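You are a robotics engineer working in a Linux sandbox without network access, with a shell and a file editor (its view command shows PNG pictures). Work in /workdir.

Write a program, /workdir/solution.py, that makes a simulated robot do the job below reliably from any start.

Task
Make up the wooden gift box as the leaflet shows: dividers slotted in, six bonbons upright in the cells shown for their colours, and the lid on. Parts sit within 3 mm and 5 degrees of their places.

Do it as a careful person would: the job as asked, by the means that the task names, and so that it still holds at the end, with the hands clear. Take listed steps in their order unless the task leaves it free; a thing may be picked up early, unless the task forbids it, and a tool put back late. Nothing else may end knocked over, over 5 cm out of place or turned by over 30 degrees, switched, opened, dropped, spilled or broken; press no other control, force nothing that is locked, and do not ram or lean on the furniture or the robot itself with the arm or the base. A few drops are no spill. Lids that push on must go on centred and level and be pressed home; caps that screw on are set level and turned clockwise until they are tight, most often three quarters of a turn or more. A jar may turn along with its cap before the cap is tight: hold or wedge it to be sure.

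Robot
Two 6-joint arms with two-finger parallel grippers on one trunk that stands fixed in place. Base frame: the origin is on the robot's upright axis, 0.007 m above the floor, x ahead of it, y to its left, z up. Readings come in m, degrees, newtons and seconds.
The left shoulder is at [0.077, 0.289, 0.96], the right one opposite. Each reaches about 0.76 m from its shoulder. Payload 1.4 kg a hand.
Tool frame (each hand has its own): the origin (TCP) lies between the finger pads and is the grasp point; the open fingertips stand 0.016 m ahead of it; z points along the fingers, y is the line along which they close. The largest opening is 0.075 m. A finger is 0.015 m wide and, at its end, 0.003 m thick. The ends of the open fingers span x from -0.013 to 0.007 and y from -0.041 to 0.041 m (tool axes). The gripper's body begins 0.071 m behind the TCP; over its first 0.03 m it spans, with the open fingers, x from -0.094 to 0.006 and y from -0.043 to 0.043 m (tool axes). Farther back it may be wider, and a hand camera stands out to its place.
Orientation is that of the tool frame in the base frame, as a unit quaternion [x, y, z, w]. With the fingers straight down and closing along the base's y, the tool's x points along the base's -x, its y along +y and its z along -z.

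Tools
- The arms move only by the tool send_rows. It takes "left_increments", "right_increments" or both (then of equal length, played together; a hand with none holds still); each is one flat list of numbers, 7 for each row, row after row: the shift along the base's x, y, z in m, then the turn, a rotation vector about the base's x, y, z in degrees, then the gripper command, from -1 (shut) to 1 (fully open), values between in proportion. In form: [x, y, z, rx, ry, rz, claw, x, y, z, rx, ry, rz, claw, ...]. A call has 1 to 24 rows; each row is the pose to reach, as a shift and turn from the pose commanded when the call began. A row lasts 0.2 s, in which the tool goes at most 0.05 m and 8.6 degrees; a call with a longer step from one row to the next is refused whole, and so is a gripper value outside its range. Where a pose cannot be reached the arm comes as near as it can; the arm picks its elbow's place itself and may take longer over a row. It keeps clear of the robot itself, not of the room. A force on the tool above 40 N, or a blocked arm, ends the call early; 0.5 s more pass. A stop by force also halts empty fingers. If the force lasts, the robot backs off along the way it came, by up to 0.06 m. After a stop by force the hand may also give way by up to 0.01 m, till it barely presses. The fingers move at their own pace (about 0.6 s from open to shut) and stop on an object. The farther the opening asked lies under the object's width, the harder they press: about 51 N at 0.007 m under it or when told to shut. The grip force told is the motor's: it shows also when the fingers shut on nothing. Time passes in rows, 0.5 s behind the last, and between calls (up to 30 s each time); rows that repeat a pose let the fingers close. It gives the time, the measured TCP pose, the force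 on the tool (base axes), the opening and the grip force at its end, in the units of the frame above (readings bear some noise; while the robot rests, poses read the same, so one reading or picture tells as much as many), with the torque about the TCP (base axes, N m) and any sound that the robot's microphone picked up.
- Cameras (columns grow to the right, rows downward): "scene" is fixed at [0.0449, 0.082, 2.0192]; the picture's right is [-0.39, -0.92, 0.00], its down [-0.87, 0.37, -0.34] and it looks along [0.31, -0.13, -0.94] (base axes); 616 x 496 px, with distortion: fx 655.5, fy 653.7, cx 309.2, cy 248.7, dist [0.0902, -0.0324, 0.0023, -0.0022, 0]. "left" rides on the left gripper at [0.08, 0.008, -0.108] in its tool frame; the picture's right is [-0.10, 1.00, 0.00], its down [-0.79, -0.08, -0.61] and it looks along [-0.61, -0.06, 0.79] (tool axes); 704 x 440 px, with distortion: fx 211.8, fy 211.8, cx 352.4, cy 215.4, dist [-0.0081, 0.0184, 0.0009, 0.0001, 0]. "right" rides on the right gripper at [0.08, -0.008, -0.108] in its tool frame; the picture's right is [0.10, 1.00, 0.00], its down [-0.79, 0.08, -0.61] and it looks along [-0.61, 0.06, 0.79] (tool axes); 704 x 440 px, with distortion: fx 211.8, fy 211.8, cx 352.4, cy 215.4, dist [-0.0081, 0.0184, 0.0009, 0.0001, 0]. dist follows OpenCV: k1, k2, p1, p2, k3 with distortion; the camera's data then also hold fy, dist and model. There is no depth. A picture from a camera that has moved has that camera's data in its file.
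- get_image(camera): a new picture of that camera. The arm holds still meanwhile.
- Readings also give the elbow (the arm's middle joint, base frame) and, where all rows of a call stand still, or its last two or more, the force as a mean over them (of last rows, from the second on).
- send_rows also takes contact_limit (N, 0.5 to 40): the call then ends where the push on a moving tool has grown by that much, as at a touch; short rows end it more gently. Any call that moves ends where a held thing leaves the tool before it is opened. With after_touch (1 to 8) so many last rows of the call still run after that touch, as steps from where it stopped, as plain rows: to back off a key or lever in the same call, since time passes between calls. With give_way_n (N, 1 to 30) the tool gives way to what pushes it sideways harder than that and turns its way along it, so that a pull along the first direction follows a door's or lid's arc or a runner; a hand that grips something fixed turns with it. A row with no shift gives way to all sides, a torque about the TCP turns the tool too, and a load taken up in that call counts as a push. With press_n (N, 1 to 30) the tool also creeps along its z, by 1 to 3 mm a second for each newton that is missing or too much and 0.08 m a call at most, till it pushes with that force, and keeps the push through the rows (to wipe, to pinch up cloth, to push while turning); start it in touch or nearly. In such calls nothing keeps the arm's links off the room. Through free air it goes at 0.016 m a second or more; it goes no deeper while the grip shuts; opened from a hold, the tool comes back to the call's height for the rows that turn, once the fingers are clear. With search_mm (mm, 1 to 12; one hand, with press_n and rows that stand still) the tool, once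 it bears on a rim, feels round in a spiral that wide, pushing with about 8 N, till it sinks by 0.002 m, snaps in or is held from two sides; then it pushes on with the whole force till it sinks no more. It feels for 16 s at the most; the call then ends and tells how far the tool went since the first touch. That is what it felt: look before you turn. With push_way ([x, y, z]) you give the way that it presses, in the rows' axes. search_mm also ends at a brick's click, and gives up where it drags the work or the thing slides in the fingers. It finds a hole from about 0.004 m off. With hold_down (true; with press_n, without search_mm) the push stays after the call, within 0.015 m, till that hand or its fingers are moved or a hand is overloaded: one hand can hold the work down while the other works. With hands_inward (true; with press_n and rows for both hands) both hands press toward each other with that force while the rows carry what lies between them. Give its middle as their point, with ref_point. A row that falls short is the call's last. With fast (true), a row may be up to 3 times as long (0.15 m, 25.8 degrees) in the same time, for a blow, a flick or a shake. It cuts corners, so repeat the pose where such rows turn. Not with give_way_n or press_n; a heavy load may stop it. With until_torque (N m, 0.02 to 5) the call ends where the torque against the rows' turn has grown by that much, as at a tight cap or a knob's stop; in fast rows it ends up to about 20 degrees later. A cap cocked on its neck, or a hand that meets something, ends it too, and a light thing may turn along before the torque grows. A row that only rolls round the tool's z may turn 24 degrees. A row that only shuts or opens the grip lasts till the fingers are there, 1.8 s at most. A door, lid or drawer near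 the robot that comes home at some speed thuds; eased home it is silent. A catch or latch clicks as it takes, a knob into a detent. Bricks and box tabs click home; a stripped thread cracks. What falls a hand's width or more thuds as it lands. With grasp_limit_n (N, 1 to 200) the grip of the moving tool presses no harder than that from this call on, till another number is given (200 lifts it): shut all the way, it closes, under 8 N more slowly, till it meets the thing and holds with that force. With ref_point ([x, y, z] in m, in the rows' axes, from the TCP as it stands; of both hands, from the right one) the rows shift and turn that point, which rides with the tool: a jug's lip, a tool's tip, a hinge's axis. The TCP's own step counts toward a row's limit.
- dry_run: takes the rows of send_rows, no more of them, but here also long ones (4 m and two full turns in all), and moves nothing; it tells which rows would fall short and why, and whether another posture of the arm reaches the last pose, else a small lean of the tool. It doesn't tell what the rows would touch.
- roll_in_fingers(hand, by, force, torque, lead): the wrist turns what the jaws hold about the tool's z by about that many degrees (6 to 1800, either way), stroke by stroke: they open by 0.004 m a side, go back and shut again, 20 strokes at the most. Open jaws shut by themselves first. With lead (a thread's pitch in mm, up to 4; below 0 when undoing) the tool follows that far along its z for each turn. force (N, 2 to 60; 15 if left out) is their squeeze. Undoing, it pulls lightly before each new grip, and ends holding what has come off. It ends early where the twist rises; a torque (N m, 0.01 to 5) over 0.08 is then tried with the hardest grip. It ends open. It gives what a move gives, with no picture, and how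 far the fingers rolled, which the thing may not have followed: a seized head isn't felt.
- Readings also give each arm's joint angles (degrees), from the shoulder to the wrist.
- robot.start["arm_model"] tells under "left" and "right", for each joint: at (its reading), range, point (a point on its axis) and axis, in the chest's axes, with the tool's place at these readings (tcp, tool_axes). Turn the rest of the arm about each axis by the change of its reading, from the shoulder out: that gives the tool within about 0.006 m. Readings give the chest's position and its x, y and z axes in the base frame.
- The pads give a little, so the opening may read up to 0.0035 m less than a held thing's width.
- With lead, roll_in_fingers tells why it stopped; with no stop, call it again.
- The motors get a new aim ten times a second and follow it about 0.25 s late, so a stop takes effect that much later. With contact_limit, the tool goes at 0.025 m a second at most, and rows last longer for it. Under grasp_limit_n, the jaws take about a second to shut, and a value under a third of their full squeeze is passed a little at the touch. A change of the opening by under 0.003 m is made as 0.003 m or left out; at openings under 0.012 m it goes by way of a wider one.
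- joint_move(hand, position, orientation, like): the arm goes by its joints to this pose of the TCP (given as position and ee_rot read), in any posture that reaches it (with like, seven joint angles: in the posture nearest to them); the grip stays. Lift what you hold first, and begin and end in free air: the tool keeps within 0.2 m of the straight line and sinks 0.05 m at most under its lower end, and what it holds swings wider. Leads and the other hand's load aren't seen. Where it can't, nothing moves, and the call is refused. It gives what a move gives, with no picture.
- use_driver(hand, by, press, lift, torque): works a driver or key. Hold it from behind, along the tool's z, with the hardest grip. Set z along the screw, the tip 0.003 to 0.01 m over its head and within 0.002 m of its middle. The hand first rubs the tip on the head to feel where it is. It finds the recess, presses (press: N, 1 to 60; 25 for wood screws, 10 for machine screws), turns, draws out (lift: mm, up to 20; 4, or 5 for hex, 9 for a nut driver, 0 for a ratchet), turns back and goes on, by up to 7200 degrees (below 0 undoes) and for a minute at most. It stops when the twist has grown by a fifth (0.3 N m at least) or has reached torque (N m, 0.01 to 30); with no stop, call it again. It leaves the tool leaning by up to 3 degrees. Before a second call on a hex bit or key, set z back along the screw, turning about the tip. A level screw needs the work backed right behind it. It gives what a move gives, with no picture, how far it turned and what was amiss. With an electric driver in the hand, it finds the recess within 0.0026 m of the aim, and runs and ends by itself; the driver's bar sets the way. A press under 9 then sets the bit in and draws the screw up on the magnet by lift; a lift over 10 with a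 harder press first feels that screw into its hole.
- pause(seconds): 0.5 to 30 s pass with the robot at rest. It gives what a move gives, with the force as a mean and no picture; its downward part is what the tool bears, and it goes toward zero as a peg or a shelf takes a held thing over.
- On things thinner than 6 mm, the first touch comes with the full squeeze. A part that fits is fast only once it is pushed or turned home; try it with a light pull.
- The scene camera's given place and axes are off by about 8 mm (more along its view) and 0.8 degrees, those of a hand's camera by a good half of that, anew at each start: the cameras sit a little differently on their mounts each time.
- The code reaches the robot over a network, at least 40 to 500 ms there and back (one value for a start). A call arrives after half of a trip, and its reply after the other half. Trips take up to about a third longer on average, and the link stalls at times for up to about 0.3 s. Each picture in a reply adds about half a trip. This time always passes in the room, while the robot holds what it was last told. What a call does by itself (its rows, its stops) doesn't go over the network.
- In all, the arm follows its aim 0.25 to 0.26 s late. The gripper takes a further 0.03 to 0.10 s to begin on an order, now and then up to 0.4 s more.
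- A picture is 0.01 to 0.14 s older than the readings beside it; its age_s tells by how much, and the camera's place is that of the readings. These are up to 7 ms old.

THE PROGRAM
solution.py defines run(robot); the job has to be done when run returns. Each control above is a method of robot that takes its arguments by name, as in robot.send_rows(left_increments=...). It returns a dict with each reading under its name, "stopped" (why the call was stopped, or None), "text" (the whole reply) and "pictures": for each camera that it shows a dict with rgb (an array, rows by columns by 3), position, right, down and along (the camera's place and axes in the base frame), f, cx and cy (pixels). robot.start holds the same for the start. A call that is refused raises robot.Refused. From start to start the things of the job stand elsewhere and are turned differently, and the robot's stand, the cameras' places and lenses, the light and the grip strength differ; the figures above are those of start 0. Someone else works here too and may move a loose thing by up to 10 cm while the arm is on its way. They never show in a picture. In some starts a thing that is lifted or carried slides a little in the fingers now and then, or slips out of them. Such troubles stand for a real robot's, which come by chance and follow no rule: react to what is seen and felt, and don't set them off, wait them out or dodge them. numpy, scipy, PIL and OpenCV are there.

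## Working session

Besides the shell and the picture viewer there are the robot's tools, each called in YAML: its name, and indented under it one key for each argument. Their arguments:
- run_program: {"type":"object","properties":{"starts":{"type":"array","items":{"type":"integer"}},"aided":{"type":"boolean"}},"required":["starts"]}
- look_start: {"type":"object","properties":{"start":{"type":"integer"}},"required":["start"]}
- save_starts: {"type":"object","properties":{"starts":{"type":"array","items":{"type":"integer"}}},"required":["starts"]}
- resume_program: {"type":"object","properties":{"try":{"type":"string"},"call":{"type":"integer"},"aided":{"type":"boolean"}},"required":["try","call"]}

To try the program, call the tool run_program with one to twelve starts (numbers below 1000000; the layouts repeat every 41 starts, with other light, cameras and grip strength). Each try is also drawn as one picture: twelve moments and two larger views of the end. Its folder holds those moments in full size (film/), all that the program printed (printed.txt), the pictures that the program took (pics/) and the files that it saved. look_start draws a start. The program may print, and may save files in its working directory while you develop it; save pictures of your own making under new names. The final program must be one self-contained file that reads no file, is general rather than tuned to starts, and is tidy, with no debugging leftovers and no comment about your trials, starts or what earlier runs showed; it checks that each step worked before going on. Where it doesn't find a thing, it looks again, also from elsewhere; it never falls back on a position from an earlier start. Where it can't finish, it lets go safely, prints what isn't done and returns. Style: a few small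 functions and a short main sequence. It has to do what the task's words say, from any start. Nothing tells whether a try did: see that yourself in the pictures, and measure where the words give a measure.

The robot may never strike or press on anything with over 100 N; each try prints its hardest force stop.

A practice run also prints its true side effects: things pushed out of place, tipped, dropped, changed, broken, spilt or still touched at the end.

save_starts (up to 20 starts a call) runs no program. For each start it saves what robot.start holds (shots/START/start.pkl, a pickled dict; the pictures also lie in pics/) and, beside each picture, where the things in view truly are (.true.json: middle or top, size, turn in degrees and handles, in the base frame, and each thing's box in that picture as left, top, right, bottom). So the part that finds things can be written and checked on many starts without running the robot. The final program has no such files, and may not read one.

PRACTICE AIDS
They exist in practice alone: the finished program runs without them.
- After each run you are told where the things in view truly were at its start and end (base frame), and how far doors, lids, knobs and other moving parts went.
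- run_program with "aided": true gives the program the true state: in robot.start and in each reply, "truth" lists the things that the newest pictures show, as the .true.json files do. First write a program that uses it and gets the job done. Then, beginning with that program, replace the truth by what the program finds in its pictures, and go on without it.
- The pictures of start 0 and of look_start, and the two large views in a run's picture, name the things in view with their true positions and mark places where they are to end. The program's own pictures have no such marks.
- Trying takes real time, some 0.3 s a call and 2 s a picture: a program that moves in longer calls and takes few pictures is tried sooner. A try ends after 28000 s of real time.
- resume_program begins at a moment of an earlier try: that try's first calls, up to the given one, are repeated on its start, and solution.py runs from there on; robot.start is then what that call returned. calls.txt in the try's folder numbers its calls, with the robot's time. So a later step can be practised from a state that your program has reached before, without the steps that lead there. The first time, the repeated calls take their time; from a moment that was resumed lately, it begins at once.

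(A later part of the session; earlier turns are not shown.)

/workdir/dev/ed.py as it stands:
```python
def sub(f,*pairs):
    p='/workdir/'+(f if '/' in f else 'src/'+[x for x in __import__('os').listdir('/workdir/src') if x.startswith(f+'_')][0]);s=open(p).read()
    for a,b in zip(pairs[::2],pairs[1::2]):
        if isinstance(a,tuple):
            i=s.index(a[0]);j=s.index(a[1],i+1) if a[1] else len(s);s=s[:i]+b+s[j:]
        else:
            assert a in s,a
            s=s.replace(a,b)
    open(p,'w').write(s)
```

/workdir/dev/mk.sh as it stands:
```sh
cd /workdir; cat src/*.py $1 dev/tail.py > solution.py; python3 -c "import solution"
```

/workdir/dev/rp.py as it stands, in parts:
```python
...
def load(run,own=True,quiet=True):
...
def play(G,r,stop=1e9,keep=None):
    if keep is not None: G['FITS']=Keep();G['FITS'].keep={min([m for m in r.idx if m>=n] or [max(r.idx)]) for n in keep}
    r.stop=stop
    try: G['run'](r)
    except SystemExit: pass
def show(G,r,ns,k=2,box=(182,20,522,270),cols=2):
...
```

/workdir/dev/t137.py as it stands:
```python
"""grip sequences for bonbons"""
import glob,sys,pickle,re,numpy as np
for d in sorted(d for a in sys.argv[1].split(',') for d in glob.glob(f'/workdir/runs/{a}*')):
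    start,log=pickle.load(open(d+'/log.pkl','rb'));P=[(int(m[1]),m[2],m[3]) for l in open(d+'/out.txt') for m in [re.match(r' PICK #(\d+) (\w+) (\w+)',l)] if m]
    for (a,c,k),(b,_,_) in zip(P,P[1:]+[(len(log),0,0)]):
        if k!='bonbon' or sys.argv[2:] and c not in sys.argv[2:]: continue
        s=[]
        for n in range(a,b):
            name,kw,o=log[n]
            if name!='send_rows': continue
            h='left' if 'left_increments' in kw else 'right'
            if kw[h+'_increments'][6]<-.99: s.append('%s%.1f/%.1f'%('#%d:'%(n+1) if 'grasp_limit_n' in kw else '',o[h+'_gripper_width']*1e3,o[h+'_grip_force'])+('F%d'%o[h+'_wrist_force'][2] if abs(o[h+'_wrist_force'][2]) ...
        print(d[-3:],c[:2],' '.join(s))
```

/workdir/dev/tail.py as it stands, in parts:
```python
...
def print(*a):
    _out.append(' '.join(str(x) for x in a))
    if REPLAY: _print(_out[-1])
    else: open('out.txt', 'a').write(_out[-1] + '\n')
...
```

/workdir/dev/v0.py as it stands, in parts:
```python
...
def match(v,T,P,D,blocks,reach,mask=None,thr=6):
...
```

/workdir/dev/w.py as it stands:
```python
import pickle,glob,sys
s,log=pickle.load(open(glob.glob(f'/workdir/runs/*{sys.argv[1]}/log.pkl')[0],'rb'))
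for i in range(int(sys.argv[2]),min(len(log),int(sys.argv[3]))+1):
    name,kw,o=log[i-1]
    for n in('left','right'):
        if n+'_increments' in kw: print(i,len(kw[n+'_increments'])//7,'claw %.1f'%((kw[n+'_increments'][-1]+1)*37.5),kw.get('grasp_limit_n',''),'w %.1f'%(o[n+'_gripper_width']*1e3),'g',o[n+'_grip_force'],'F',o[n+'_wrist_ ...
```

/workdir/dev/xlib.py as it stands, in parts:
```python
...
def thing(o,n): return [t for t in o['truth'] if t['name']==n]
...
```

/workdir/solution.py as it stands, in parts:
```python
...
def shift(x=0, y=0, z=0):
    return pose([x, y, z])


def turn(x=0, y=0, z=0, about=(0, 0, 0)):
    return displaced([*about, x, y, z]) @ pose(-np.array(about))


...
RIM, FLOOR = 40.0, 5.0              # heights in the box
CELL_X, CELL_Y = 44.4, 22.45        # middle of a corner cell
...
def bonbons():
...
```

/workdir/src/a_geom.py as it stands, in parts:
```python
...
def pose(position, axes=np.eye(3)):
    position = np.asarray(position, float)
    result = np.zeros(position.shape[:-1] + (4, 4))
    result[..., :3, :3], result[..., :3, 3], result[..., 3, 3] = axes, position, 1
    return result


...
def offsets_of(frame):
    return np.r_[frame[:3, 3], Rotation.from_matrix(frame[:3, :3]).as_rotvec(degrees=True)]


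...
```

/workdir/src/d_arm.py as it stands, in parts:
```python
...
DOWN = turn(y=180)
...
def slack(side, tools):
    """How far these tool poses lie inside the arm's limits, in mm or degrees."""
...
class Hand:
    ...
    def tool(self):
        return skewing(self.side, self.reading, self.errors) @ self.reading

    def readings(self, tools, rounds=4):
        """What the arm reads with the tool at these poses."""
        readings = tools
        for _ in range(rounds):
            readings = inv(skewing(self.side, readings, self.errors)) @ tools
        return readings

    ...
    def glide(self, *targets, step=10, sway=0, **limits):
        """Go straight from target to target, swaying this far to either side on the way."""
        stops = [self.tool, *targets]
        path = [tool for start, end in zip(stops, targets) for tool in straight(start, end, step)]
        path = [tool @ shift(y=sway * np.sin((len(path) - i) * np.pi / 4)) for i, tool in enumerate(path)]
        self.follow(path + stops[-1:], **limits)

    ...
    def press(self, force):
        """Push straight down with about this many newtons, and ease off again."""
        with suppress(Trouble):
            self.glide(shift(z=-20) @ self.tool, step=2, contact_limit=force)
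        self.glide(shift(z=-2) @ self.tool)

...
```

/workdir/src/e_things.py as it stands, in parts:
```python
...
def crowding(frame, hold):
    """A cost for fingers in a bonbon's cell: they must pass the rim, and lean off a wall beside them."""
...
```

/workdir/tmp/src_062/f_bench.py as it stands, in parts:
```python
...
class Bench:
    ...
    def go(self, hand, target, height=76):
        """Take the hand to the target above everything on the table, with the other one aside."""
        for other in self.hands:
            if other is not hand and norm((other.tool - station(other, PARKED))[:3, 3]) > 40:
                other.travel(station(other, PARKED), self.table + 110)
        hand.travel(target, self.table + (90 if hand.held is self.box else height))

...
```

```bash
cd /workdir; dev/r 065; python3 dev/t137.py 065_start309 green; grep -v "^  #" runs/065_start309/out.txt | cut -c1-150 | sed -n '8,90p'; echo; sed -n '/DROP brown/,$p' runs/065_start310/out.txt | cut -c1-150
```

```text
065_start308 !test drop#127; CARRY tipped bonbon [ 351 -35 -132] [287 169 119]; ..!test drop#231; ...!test drop#297; CARRY tipped bonbon [ 293 71 -169] [ 287 190 -120]; ....!test drop#410; .sh456 6.3/0.8; ...or510 6.5/6.1; .....!test drop#584; CARRY tipped bonbon [ 312 -110 77] [279 166 105]; !left hand was stopped: stopped in row 16 (#621; CARRY tipped bonbon [273 199 -57] [ 287 190 -120]; !tipped is not where it was#659; #661reach; CARRY tipped bonbon [ 281 193 -140] [260 145 89]; wh754 2.1/1.8; ....wh774 2.1/1.8; !test drop#792; CARRY tipped bonbon [ 333 -107 81] [279 166 105]; .....wh892 2.4/2.5; .li917 0.6/0.0
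065_start309 !test drop#142; CARRY tipped bonbon [ 452 -234 50] [340 26 75]; !right hand was stopped: stopped in row 10 #162; CARRY tipped bonbon [ 448 -235 50] [340 26 75]; gr289 4.5/4.3; ..!test drop#347; Stopping, as the brown bonbon is nowhere to be seen. Not in 
065_start310 !test drop#124; CARRY tipped bonbon [ 260 34 -173] [ 419 273 -105]; ..!test drop#231; Stopping, as there is no room to stand up a tipped bonbon. N
309 gr #137:27.5/3.6 27.5/3.3 27.5/3.2 27.5/3.7 #142:0.0/44.0 #143:0.0/43.8 0.0/43.9
309 gr #267:27.8/4.4 #269:27.8/5.3 #271:27.8/5.2 #273:28.4/3.8 28.4/3.4 28.4/3.5 28.4/3.6 28.4/3.4 28.4/3.1 28.4/3.5
309 gr #301:27.8/2.0 27.8/2.2 27.8/2.3 27.8/2.4 27.8/2.5 27.5/2.6 27.5/2.4
 PICK #127 green bonbon right at [ 474.4 -250.9  736.7] tilt 20 yaw 3 to yaw 91 roll 8
 DROP green bonbon 0.21
Trying again: test drop
 BACK #142
 SEEK #145 gr [ 464 -192] ('ti', [452, -234, 50], '') 0.99 t88 ('T', [440, -236, 750], 111)
 CARRY tipped bonbon [ 452 -234   50] [340  26  75]
 PICK #145 tipped bonbon right at [ 452.  -234.6  730.5] tilt -0 yaw -40 to yaw 1 roll 0
   #162 TEXT ["right joints allow a turn about the tool's z of: [50.0, -190.0]", 'stopped in row 10 (right hand): the held thing left the tool; the co
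Trying again: the right hand was stopped: stopped in row 10 (right hand): the held thing left the tool; the commanded pose is now the measured one
 BACK #162
   #166 TEXT ["right joints allow a turn about the tool's z of: [60.0, -180.0]", "stopped in row 15 (right hand): the force on the tool changed by as 
 SEEK #181 gr [340  26] None 0.50 t180 ('T', [437, -234, 750], 88)
 SEEK #194 gr [436   0] None 0.46 t146 ('T', [437, -234, 750], 88)
 SEEK #217 gr [ 450 -235] ('ti', [448, -235, 50], '') 1.10 t88 ('T', [437, -234, 750], 88)
 CARRY tipped bonbon [ 448 -235   50] [340  26  75]
 PICK #217 tipped bonbon right at [ 448.8 -235.4  735.1] tilt -0 yaw -40 to yaw 1 roll 0
 PICK #236 tipped bonbon left at [342.6  23.7 730.2] tilt -38 yaw -105 to yaw -89 roll 0
 SEEK #259 gr [336  23] ('gr', [338, 24, -132], '') 1.28 t0 ('T', [331, 24, 742], 0)
 PICK #259 green bonbon left at [338.7  24.1 739. ] tilt 15 yaw 3 to yaw -89 roll -8
 SEAT #289 green bonbon 4.5 [-4.1 -1.9] T[-4.  -1.7 -1.5] 0 1.00
 PICK #289 green bonbon left at [435.9   3.7 742.2] tilt 15 yaw -89 to yaw -89 roll -8
 SEAT #318 green bonbon 0.1 [ 0.1 -0.1] T[ 0.   0.2 -1.5] 0 0.98
 SEAT #323 long divider 0.0 [-0. -0. -0. -0. -0. -0.] T[0. 0. 0.] 0 0.00
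 SEAT #325 short divider 0.3 [ 0.   0.   0.   0.  -0.   0.3] T[-0.4  0.2  0. ] 1 0.00
 SEAT #330 short divider 0.3 [ 0.   0.  -0.   0.   0.   0.3] T[ 0.4 -0.2  0. ] 0 0.00
 SEAT #332 green bonbon 0.1 [ 0.  -0.1] T[ 0.   0.2 -1.5] 0 1.00
 PICK #332 brown bonbon right at [ 418.6 -189.   736.7] tilt 15 yaw -0 to yaw 1 roll 0
 DROP brown bonbon 0.79
Trying again: test drop
 BACK #347
 SEEK #357 br [440 -78] None 0.23 t146 ('T', [452, -81, 767], 1)
 SEEK #367 br [441 -45] None 0.26 t146 ('T', [452, -81, 767], 1)
 SEEK #375 br [486 -89] None 0.24 t88 ('T', [452, -81, 767], 1)
 SEEK #386 br [485 -45] None 0.24 t88 ('T', [452, -81, 767], 1)
 SEEK #399 br [485  -1] None 0.20 t88 ('T', [452, -81, 767], 1)
 SEEK #430 br [465 -85] None 0.25 t88 ('T', [452, -81, 767], 1)
 SEEK #437 br [440 -78] None 0.18 t0 ('T', [452, -81, 767], 1)
 SEEK #447 br [440 -46] None 0.27 t146 ('T', [452, -81, 767], 1)
 SEEK #455 br [485 -90] None 0.23 t88 ('T', [452, -81, 767], 1)
 SEEK #466 br [485 -46] None 0.24 t88 ('T', [452, -81, 767], 1)
 SEEK #479 br [484  -1] None 0.22 t88 ('T', [452, -81, 767], 1)
 SEEK #510 br [465 -85] None 0.26 t88 ('T', [452, -81, 767], 1)
Stopping, as the brown bonbon is nowhere to be seen. Not in place: brown bonbon, pink bonbon, orange bonbon, white bonbon, purple bonbon, lid
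END calls 513 pics 161 t 1498.5 cpu 111

 DROP brown bonbon 0.81
Trying again: test drop
 BACK #231
  #237 box [ -5.1  -4.2  46.9  -3.2  16.4 -28.9] q 0.96 F [-2 -3  0] z 3.4
 SEEK #237 br [271  13] ('ti', [257, -1, -83], 'boxed') 0.83 t88 ('T', [273, 0, 750], 88)
Stopping, as there is no room to stand up a tipped bonbon. Not in place: brown bonbon, pink bonbon, orange bonbon, white bonbon, purple bonbon, lid
END calls 240 pics 74 t 572.7 cpu 99
```

```bash
cd /workdir; python3 dev/w.py 065_start309 152 170;  python3 dev/w.py 065_start309 217 259 | awk '$4==0'; grep -h "held thing left" runs/0[3-6]*/out.txt | wc -l; for f in runs/0[4-6]*/out.txt; do grep -q DROP $f || { n=$(grep -c "^Trying.*\(held thing left\|not in the hand\)" $f); [ $n -gt 0 ] && echo -n "$(echo $f | cut -c6-17):$n:$(grep -c ^Done $f) "; }; done; echo; grep -L DROP runs/0[4-6]*/out.txt | wc -l
```

```text
153 12 claw 47.0  w 46.7 g 0.1 F [0.8, 0.6, 0.9] z 761.2
155 12 claw 47.0  w 46.7 g 0.1 F [0.1, 0.0, 0.8] z 762.3
157 3 claw 31.2 200 w 31.6 g 0.1 F [-0.4, 0.7, 1.4] z 761.5
158 3 claw 0.0 1 w 26.1 g 3.2 F [-0.3, -1.0, 0.0] z 761.6
159 7 claw 0.0  w 26.1 g 2.9 F [1.0, 0.2, -1.3] z 773.7
160 24 claw 0.0  w 26.1 g 2.6 F [-0.2, -0.8, 0.4] z 768.4
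162 10 claw 0.0  w 23.5 g 5.4 F [-1.0, -1.9, 1.2] z 753.9
163 17 claw 0.0  w 20.3 g 5.2 F [1.1, -0.4, -0.3] z 807.4
164 3 claw 0.0 1 w 20.3 g 5.5 F [0.7, 0.2, 0.4] z 807.9
165 21 claw 0.0  w 20.3 g 5.8 F [-2.1, -0.5, 0.1] z 770.8
166 18 claw 0.0  w 20.3 g 5.6 F [-1.0, 0.5, 2.4] z 755.5
167 3 claw 0.0  w 20.3 g 5.9 F [-1.5, -0.1, 6.8] z 754.9
168 3 claw 47.0 1 w 47.3 g 0.0 F [0.8, 0.7, 0.9] z 754.1
169 10 claw 47.0  w 47.3 g 0.1 F [0.1, -0.1, -0.9] z 796.0
170 21 claw 47.0  w 47.3 g 0.1 F [-1.1, 0.6, -1.8] z 939.9
228 3 claw 0.0 1 w 21.5 g 0.9 F [-0.3, -0.1, 0.9] z 754.2
229 7 claw 0.0  w 21.5 g 1.0 F [0.2, -0.2, -0.6] z 767.5
230 13 claw 0.0  w 21.5 g 0.5 F [-1.2, -1.5, -0.3] z 803.6
231 12 claw 0.0  w 21.5 g 0.8 F [-0.2, -0.8, 1.7] z 767.7
233 10 claw 0.0  w 21.5 g 0.9 F [-0.2, -0.9, 0.5] z 753.4
249 3 claw 0.0 1 w 27.5 g 4.3 F [-0.5, -0.1, 0.4] z 754.5
251 3 claw 0.0 1 w 28.1 g 3.1 F [0.0, -0.3, 0.7] z 754.4
252 7 claw 0.0  w 28.1 g 2.8 F [0.6, 0.2, -1.9] z 767.6
253 19 claw 0.0  w 28.1 g 2.6 F [-1.4, 2.1, 0.3] z 772.7
254 19 claw 0.0  w 28.1 g 3.0 F [-0.8, 2.5, 2.0] z 765.0
342
040_start208:1:0 040_start229:1:0 043_start229:2:0 044_start223:1:0 044_start226:1:0 045_start241:2:0 046_start217:1:0 049_start247:1:0 049_start254:1:0 050_start260:1:0 052_start265:1:0 053_start267:1:0 057_start290:2:1 057_start291:8:0 057_start292:4:0 057_start293:1:0 057_start294:5:1 058_start293:1:0 062_start308:1:0 
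97
```

```bash
cd /workdir; cat > dev/t148.py <<'E'
import pickle,glob,sys,re,collections,numpy as np
for f in sorted(glob.glob('/workdir/runs/0[3456]*/out.txt')):
    t=open(f).read(); r=f.split('/')[-2]
    if 'DROP' in t or int(r[:3]) in (56,57,58,59,60,61,63): continue
    L=t.split('\n'); pk=None; log=None; k=0
    for i,l in enumerate(L):
        m=re.match(r' PICK #(\d+) (\w+ ?\w*) (left|right)',l)
        if m: pk=m; k=0
        if re.match(r'  #\d+ \[',l): k+=1
        if re.match(r'Trying.*(held thing left|not in the hand)',l) and pk and 'bonbon' in pk.group(2) and 'tipped' not in pk.group(2):
            n=int(re.findall(r'#(\d+)','\n'.join(L[:i]))[-1])
            if log is None: s,log=pickle.load(open(f.replace('out.txt','log.pkl'),'rb'))
            box=None;res=None
            for j,(name,kw,o) in enumerate(log):
                for x in o.get('truth',[]) or []:
                    if x['name']=='wooden gift box': box=x
                    if j>=n and x['name']==pk.group(2) and res is None: res=x
                if res: break
            if res and box:
                d=(np.array(res['centre'])-box['centre'])*1e3;a=np.radians(box['yaw']);d[:2]=np.array([[np.cos(a),np.sin(a)],[-np.sin(a),np.cos(a)]])@d[:2]
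                print(r,pk.group(2),n,'looks',k,d.round(),'tilt',res['tilt'],'|',L[-3][:50])
            else: print(r,pk.group(2),n,k,None,L[-3][:50])
E
timeout 550 python3 dev/t148.py
```

```text
040_start208 green bonbon 143 looks 1 [-47. -27.  -2.] tilt 0 | Stopping, as the green bonbon is nowhere to be see
040_start229 brown bonbon 162 looks 0 [-11.  25.  -2.] tilt 146 | Stopping, as the brown bonbon is nowhere to be see
043_start229 purple bonbon 347 looks 0 [-31. -29.  -1.] tilt 88 | Stopping, as the purple bonbon is nowhere to be se
043_start229 purple bonbon 650 looks 0 [-43. -22.  -1.] tilt 110 | Stopping, as the purple bonbon is nowhere to be se
044_start223 pink bonbon 432 looks 0 [-45.  23.  -1.] tilt 88 | Stopping, as the pink bonbon will not sit in its p
044_start226 purple bonbon 352 looks 0 [-139.  -83.   -3.] tilt 0 |  SEAT #445 lid 0.6 [ 0.4 -1.3  0.6 -0.  -0.3  0.1]
045_start241 orange bonbon 331 looks 0 [128. 211.  -3.] tilt 0 | Stopping, as a step went wrong too often. Not in p
045_start241 white bonbon 461 looks 0 [100. 134.  -5.] tilt 88 | Stopping, as a step went wrong too often. Not in p
049_start247 white bonbon 342 looks 0 [  2. -25.  -2.] tilt 0 |  SEAT #470 lid 0.4 [ 2.4 -6.8  0.4 -0.4 -0.1  0.3]
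049_start254 brown bonbon 169 looks 0 [-34. -22.  -3.] tilt 180 | Stopping, as a step went wrong too often. Not in p
053_start267 brown bonbon 150 looks 0 [-194.  -47.   -3.] tilt 0 |  SEAT #481 lid 0.6 [ 0.1 -1.8  0.6 -0.3 -0.2  0.3]
062_start308 purple bonbon 390 looks 0 [-85. -58.  -5.] tilt 88 | Stopping, as a step went wrong too often. Not in p
```

```bash
cd /workdir; cat > dev/t149.py <<'E'
import sys,time; sys.path.insert(0,'/workdir/dev')
from rp import *
G,r=load(sys.argv[1],True,True)
f=G['stand_up']; S={}
def g(b,t):
    if r.n>=int(sys.argv[2]): S['b']=b;S['t']=t; raise SystemExit
    f(b,t)
G['stand_up']=g
play(G,r)
b,t=S['b'],S['t']; globals().update({k:v for k,v in G.items() if k not in('print','__name__')})
print(offsets_of(t.offset),offsets_of(b.box.pose),t.shape.symmetry)
for h in t.holds:
    c=crowding(t.offset,h)
    if c<99: print(Rotation.from_matrix((t.pose@h.tool@DOWN)[:3,:3]).as_euler('ZYX',degrees=True),'%.1f'%c,[ '%.0f'%slack(x.side,x.readings(t.pose@h.tool)) for x in b.hands])
show(G,r,[int(sys.argv[2])],3,(182,20,522,270),1)
E
timeout 550 python3 dev/t149.py 065_start310 237; sed -n '/^class Dome/,/^def gripper_hulls/p' src/b_shapes.py
```

```text
[-43.7  28.9   5.   -0.    0.  180. ] [281.2  45.4 719.5   0.    0.1  96.9] 360
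[ 8.3 -9.8 -8.2] 6.5 ['-10', '-15']
[-177.8  -29.7    9.3] 6.0 ['-19', '-22']
[-179.8  -39.6   10.4] 6.0 ['-28', '-27']
class Dome:
    """A bonbon: a flattened ball in a brown paper cup, which only a brown one is not told from."""

    symmetry = 1

    def __init__(self, colour):
        girth = 13.97 if colour == "brown" else 14.12    # a dark one looks slimmer
        middle = 13.2 if colour == "brown" else 14.8
        profile = [(girth * np.cos(a), middle + 10.3 * np.sin(a)) for a in np.linspace(0, 1.5, 12)]
        profile += [(girth + 0.25, 8.1)] + [(13.4, -1.4)] * (colour == "brown")
        self.points = np.vstack([circle(radius, height, 48) for radius, height in profile])
        self.hulls = [np.vstack([self.points, circle(13.6, 0, 24)])]
        self.spots = [(colour, np.vstack([circle(11, 14, 12), circle(4, 14, 4)]), 1),
                      (colour, circle(22, 14, 12), -1)]
        self.ways_to_lie = [TippedDome(colour, tilt) for tilt in (0, 88, 111, 146, 180)]

    def outline(self, eye):
        corners = silhouette(self.points, eye)
        following = np.roll(corners, 1, 0)
        matt = (corners[:, 2] < 20) | (unit(eye)[2] > 0.75)     # seen from low down, its top gleams
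        return (corners + following)[matt] / 2, unit(following - corners)[matt]


class TippedDome:
    """A bonbon whose top has tipped over toward x by this angle."""

    symmetry = 360

    def __init__(self, colour, tilt):
        profile = [(14.3, -2.5), (13.8, -12)]
        profile += [(13.6 * np.cos(a), 0.9 + 10.4 * np.sin(a)) for a in np.linspace(0, 1.5, 10)]
        points = np.vstack([circle(radius, height, 36) for radius, height in profile])
        self.body = grounded(turn(y=tilt), points)
        self.colour, self.tilt, self.points = colour, tilt, moved(self.body, points)
        self.hulls, self.spots = [self.points], self.spots_from(UP)

    def spots_from(self, eye):
        across = np.vstack([circle(r, np.sqrt(13 ** 2 - r ** 2), 2 * r) for r in (2, 5, 8, 10)])
        face, around = (self.body[:3, 3] + spots @ facing_axes(eye) for spots in (across, circle(19, 0, 16)))
        height = moved(inv(self.body), face)[:, 2]
        dome, cup = face[height > -1.5], face[height < -3.5]
        paper = ("brown", cup, len(cup)) if self.colour == "brown" else ("cup", cup, len(cup) / 2)
        return [spot for spot in ((self.colour, dome, len(dome)), paper, (self.colour, around, -15)) if spot[2]]

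    def outline(self, eye):
        corners = silhouette(self.points, eye)
        points, ways = along(list(zip(corners, np.roll(corners, 1, 0))), least=1)
        rim = self.points[:0 if self.colour == "brown" else 36]
        outward = unit(rim - self.body[:3, 3])
        shown = dot(outward, unit(eye - rim))[:, 0] > 0.2
        return np.vstack([points, rim[shown]]), np.vstack([ways, np.cross(outward, self.body[:3, 2])[shown]])


def box_shape():
    walls = [[(-72, s * 43.4, 0), (72, s * 50.4, RIM)] for s in (-1, 1)]
    walls += [[(s * 64.8, -50.4, 0), (s * 72, 50.4, RIM)] for s in (-1, 1)]
    grooves = [((s * 64.8, y, RIM), (s * 72, y, RIM)) for s in (-1, 1) for y in (-3.7, 3.7)]
    spots = [("wood", dots(ring(68.4, 46.9, RIM)), 1),
             ("wood", dots(ring(78, 56, RIM) + ring(78, 56, 0)), -1),
             ("ribbon", grid([-8, 8], [-35, -20, 20, 35], [RIM]), -0.5)]
    return Solid(walls + [[(-72, -50.4, 0), (72, 50.4, FLOOR)]],
                 cuboid(72, 50.4, 0.5, RIM) + ring(64.8, 43.4, RIM) + grooves, spots)


def lid_shape():
    blocks = [[(-72, -50.4, PLUG), (72, 50.4, LID_TOP)], [(-23.6, -6.6, LID_TOP), (23.6, 6.6, 28)]]
    ribbon = [((x, -50.4, LID_TOP), (x, 50.4, LID_TOP)) for x in (-17.9, 17.9)]
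    spots = [("wood", grid([-66, -48, -30, 30, 48, 66], [-45, -22, 22, 45], [LID_TOP]), 1),
             ("ribbon", grid([-9, 9], [-45, -30, 30, 45], [LID_TOP]), 1),
             ("wood", dots(ring(80, 58, LID_TOP)), -1)]
    return Solid(blocks, cuboid(72, 50.4, PLUG, LID_TOP) + cuboid(23.6, 6.6, LID_TOP, 28) + ribbon,
                 spots)


def divider_shape(half):
    spots = [("slat", dots([((-half, 0, z), (half, 0, z)) for z in (12, 17)]), 1),
             ("slat", dots(ring(half + 10, 12, 12)), -1)]
    return Solid([[(-half, -1.5, 0), (half, 1.5, SLAT)]], cuboid(half, 1.5, 0, SLAT), spots)


def rack_shape(dividers):
    """The rack with these (shape, pose) dividers. Once it is touched they may lean in their slots."""
    blocks, edges = [[(-55, -25, 0), (55, 25, RACK_TOP)]], cuboid(55, 25, 0.3, RACK_TOP)
    edges += [moved(slot, [(-25, side, 5.8), (25, side, 5.8)])
              for slot in RACK_SLOTS[:3 - len(dividers)] for side in (-1.9, 1.9)]
    spots = [("table", dots(ring(66, 36, 9)), 0.4), ("table", dots(ring(50, 20, RACK_TOP)), -0.7)]
    for shape, slot in dividers:
        blocks.append(moved(slot, shape.blocks[0]))
        edges += [moved(slot, edge) for edge in shape.edges[:4 if len(dividers) < 3 else None]]
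    if dividers:
        spots[:0] = [("slat", np.vstack([moved(slot, shape.spots[i][1]) for shape, slot in dividers]), weight)
                     for i, weight in enumerate((1, -0.5))]
    return Solid(blocks, edges, spots, symmetry=360)


def finger_corners(opening, side):
    """The corners of a finger's outline in the tool frame: down its back, up its outer side."""
    corners = np.array([(-33.7, 0.9, -16.1), (-6.7, 0, TIP), (6, 0, TIP), (6, 2.7, TIP),
                        (6.2, 7.4, -11.3), (6.1, 15.7, -31.1)])
    return (corners + [0, opening / 2, 0]) * [1, side, 1]


def finger_edges(opening):
    chains = [finger_corners(opening, side)[::side] for side in (-1, 1)]
    return [edge for chain in chains for edge in zip(chain, chain[1:])]


def gripper_hulls(opening):
```

View /workdir/tmp/a.png

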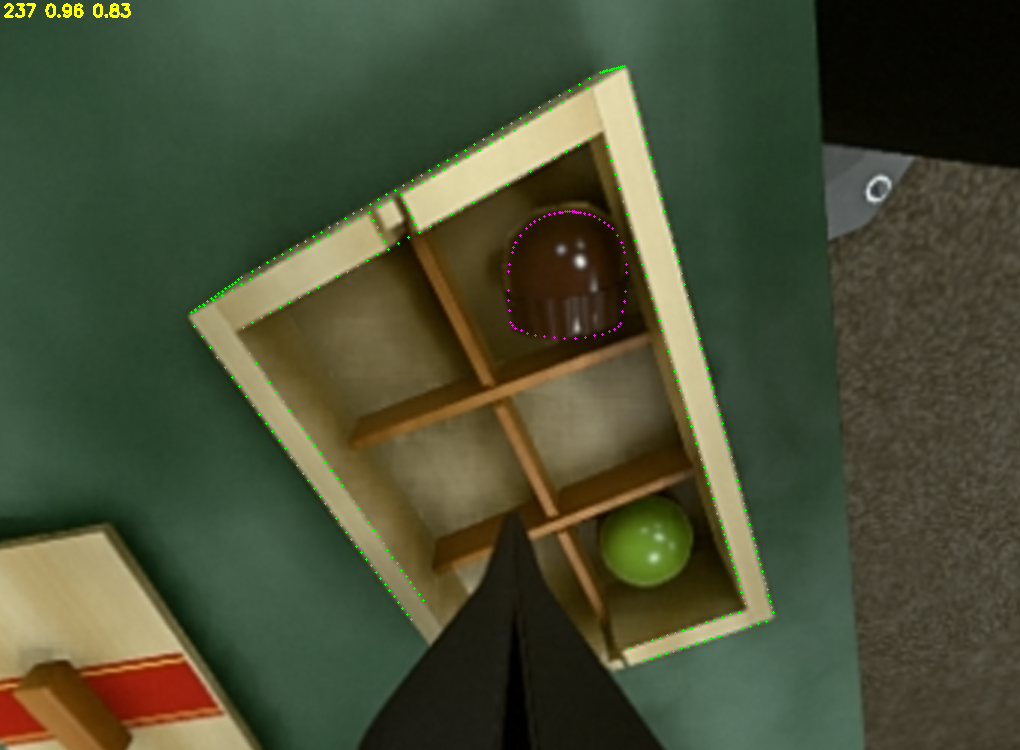

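```bash
cd /workdir; cat > dev/t150.py <<'E'
import pickle,glob,sys,re,time,collections,json
sys.path.insert(0,'/workdir')
from solution import *
from builtins import print
B=[]
for f in glob.glob('/workdir/shots/*/pics/*scene.true.json'):
    d=json.load(open(f)); d=d if isinstance(d,list) else d.get('things',d)
    B+=[pose(np.array(t['centre'])*1e3-[0,0,20])@turn(z=t['yaw']) for t in d if t['name']=='wooden gift box' and t['centre'][0]<.55]
B=np.array(B); t=next(bonbons()).tipped; print(len(B))
for d in (2,4,6,7):
    res=[];geo=[]
    for cx,cy in product((-CELL_X,0,CELL_X),(-CELL_Y,CELL_Y)):
        for dx,dy in ((d,0),(-d,0),(0,d),(0,-d)):
            fr=shift(cx+dx,cy+dy,FLOOR); hs=[h for h in t.holds if crowding(fr,h)<99]
            geo.append(len(hs)>0)
            if hs: res.append(np.max([np.minimum(slack(s,B@fr@h.tool),slack(s,shift(z=45)@B@fr@h.tool)) for h in hs for s in (1,-1)],0)>2)
    print(d,'geo',np.mean(geo),'reach',np.mean(res))
E
python3 dev/t150.py; grep -h "^Stopping" runs/0[56]*/out.txt | cut -c1-70 | sed 's/green\|brown\|pink\|orange\|white\|purple/X/g; s/\. Not.*//' | sort | uniq -c
```

```text
40
2 geo 1.0 reach 1.0
4 geo 1.0 reach 0.9927083333333333
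6 geo 1.0 reach 0.9927083333333333
7 geo 1.0 reach 0.9927083333333333
      5 Stopping, as a step went wrong too often
      1 Stopping, as no hand can take the X bonbon to its place
      2 Stopping, as the X bonbon is nowhere to be seen
      1 Stopping, as the X bonbon will not sit in its place
      1 Stopping, as the long divider has fallen, and only an upright one can 
      1 Stopping, as the short divider has fallen, and only an upright one can
      1 Stopping, as there is no room to stand up a tipped bonbon
```

```bash
cd /workdir/dev; PYTHONPATH=. python3 - <<'E'
from ed import sub
sub('g', '''    """Set the box or the lid down at another place on the table."""
''', '''    """Set the thing down at another place on the table; a soft one is let go just short of it."""
''', '''    hand.glide(shift(z=-1) @ place @ inv(hand.grasp), step=3)
''', '''    hand.glide(shift(z=5 if thing.soft else -1) @ place @ inv(hand.grasp), step=3)
''', '''        bench.go(hand, shift(z=10) @ hand.taken_at)
        hand.press(5)
''', '''        bench.go(hand, shift(z=4 if hand.held.soft else 10) @ hand.taken_at)
        if not hand.held.soft:
            hand.press(5)
''')
E
cd ..; sh dev/mk.sh
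```

```text
(no output)
```

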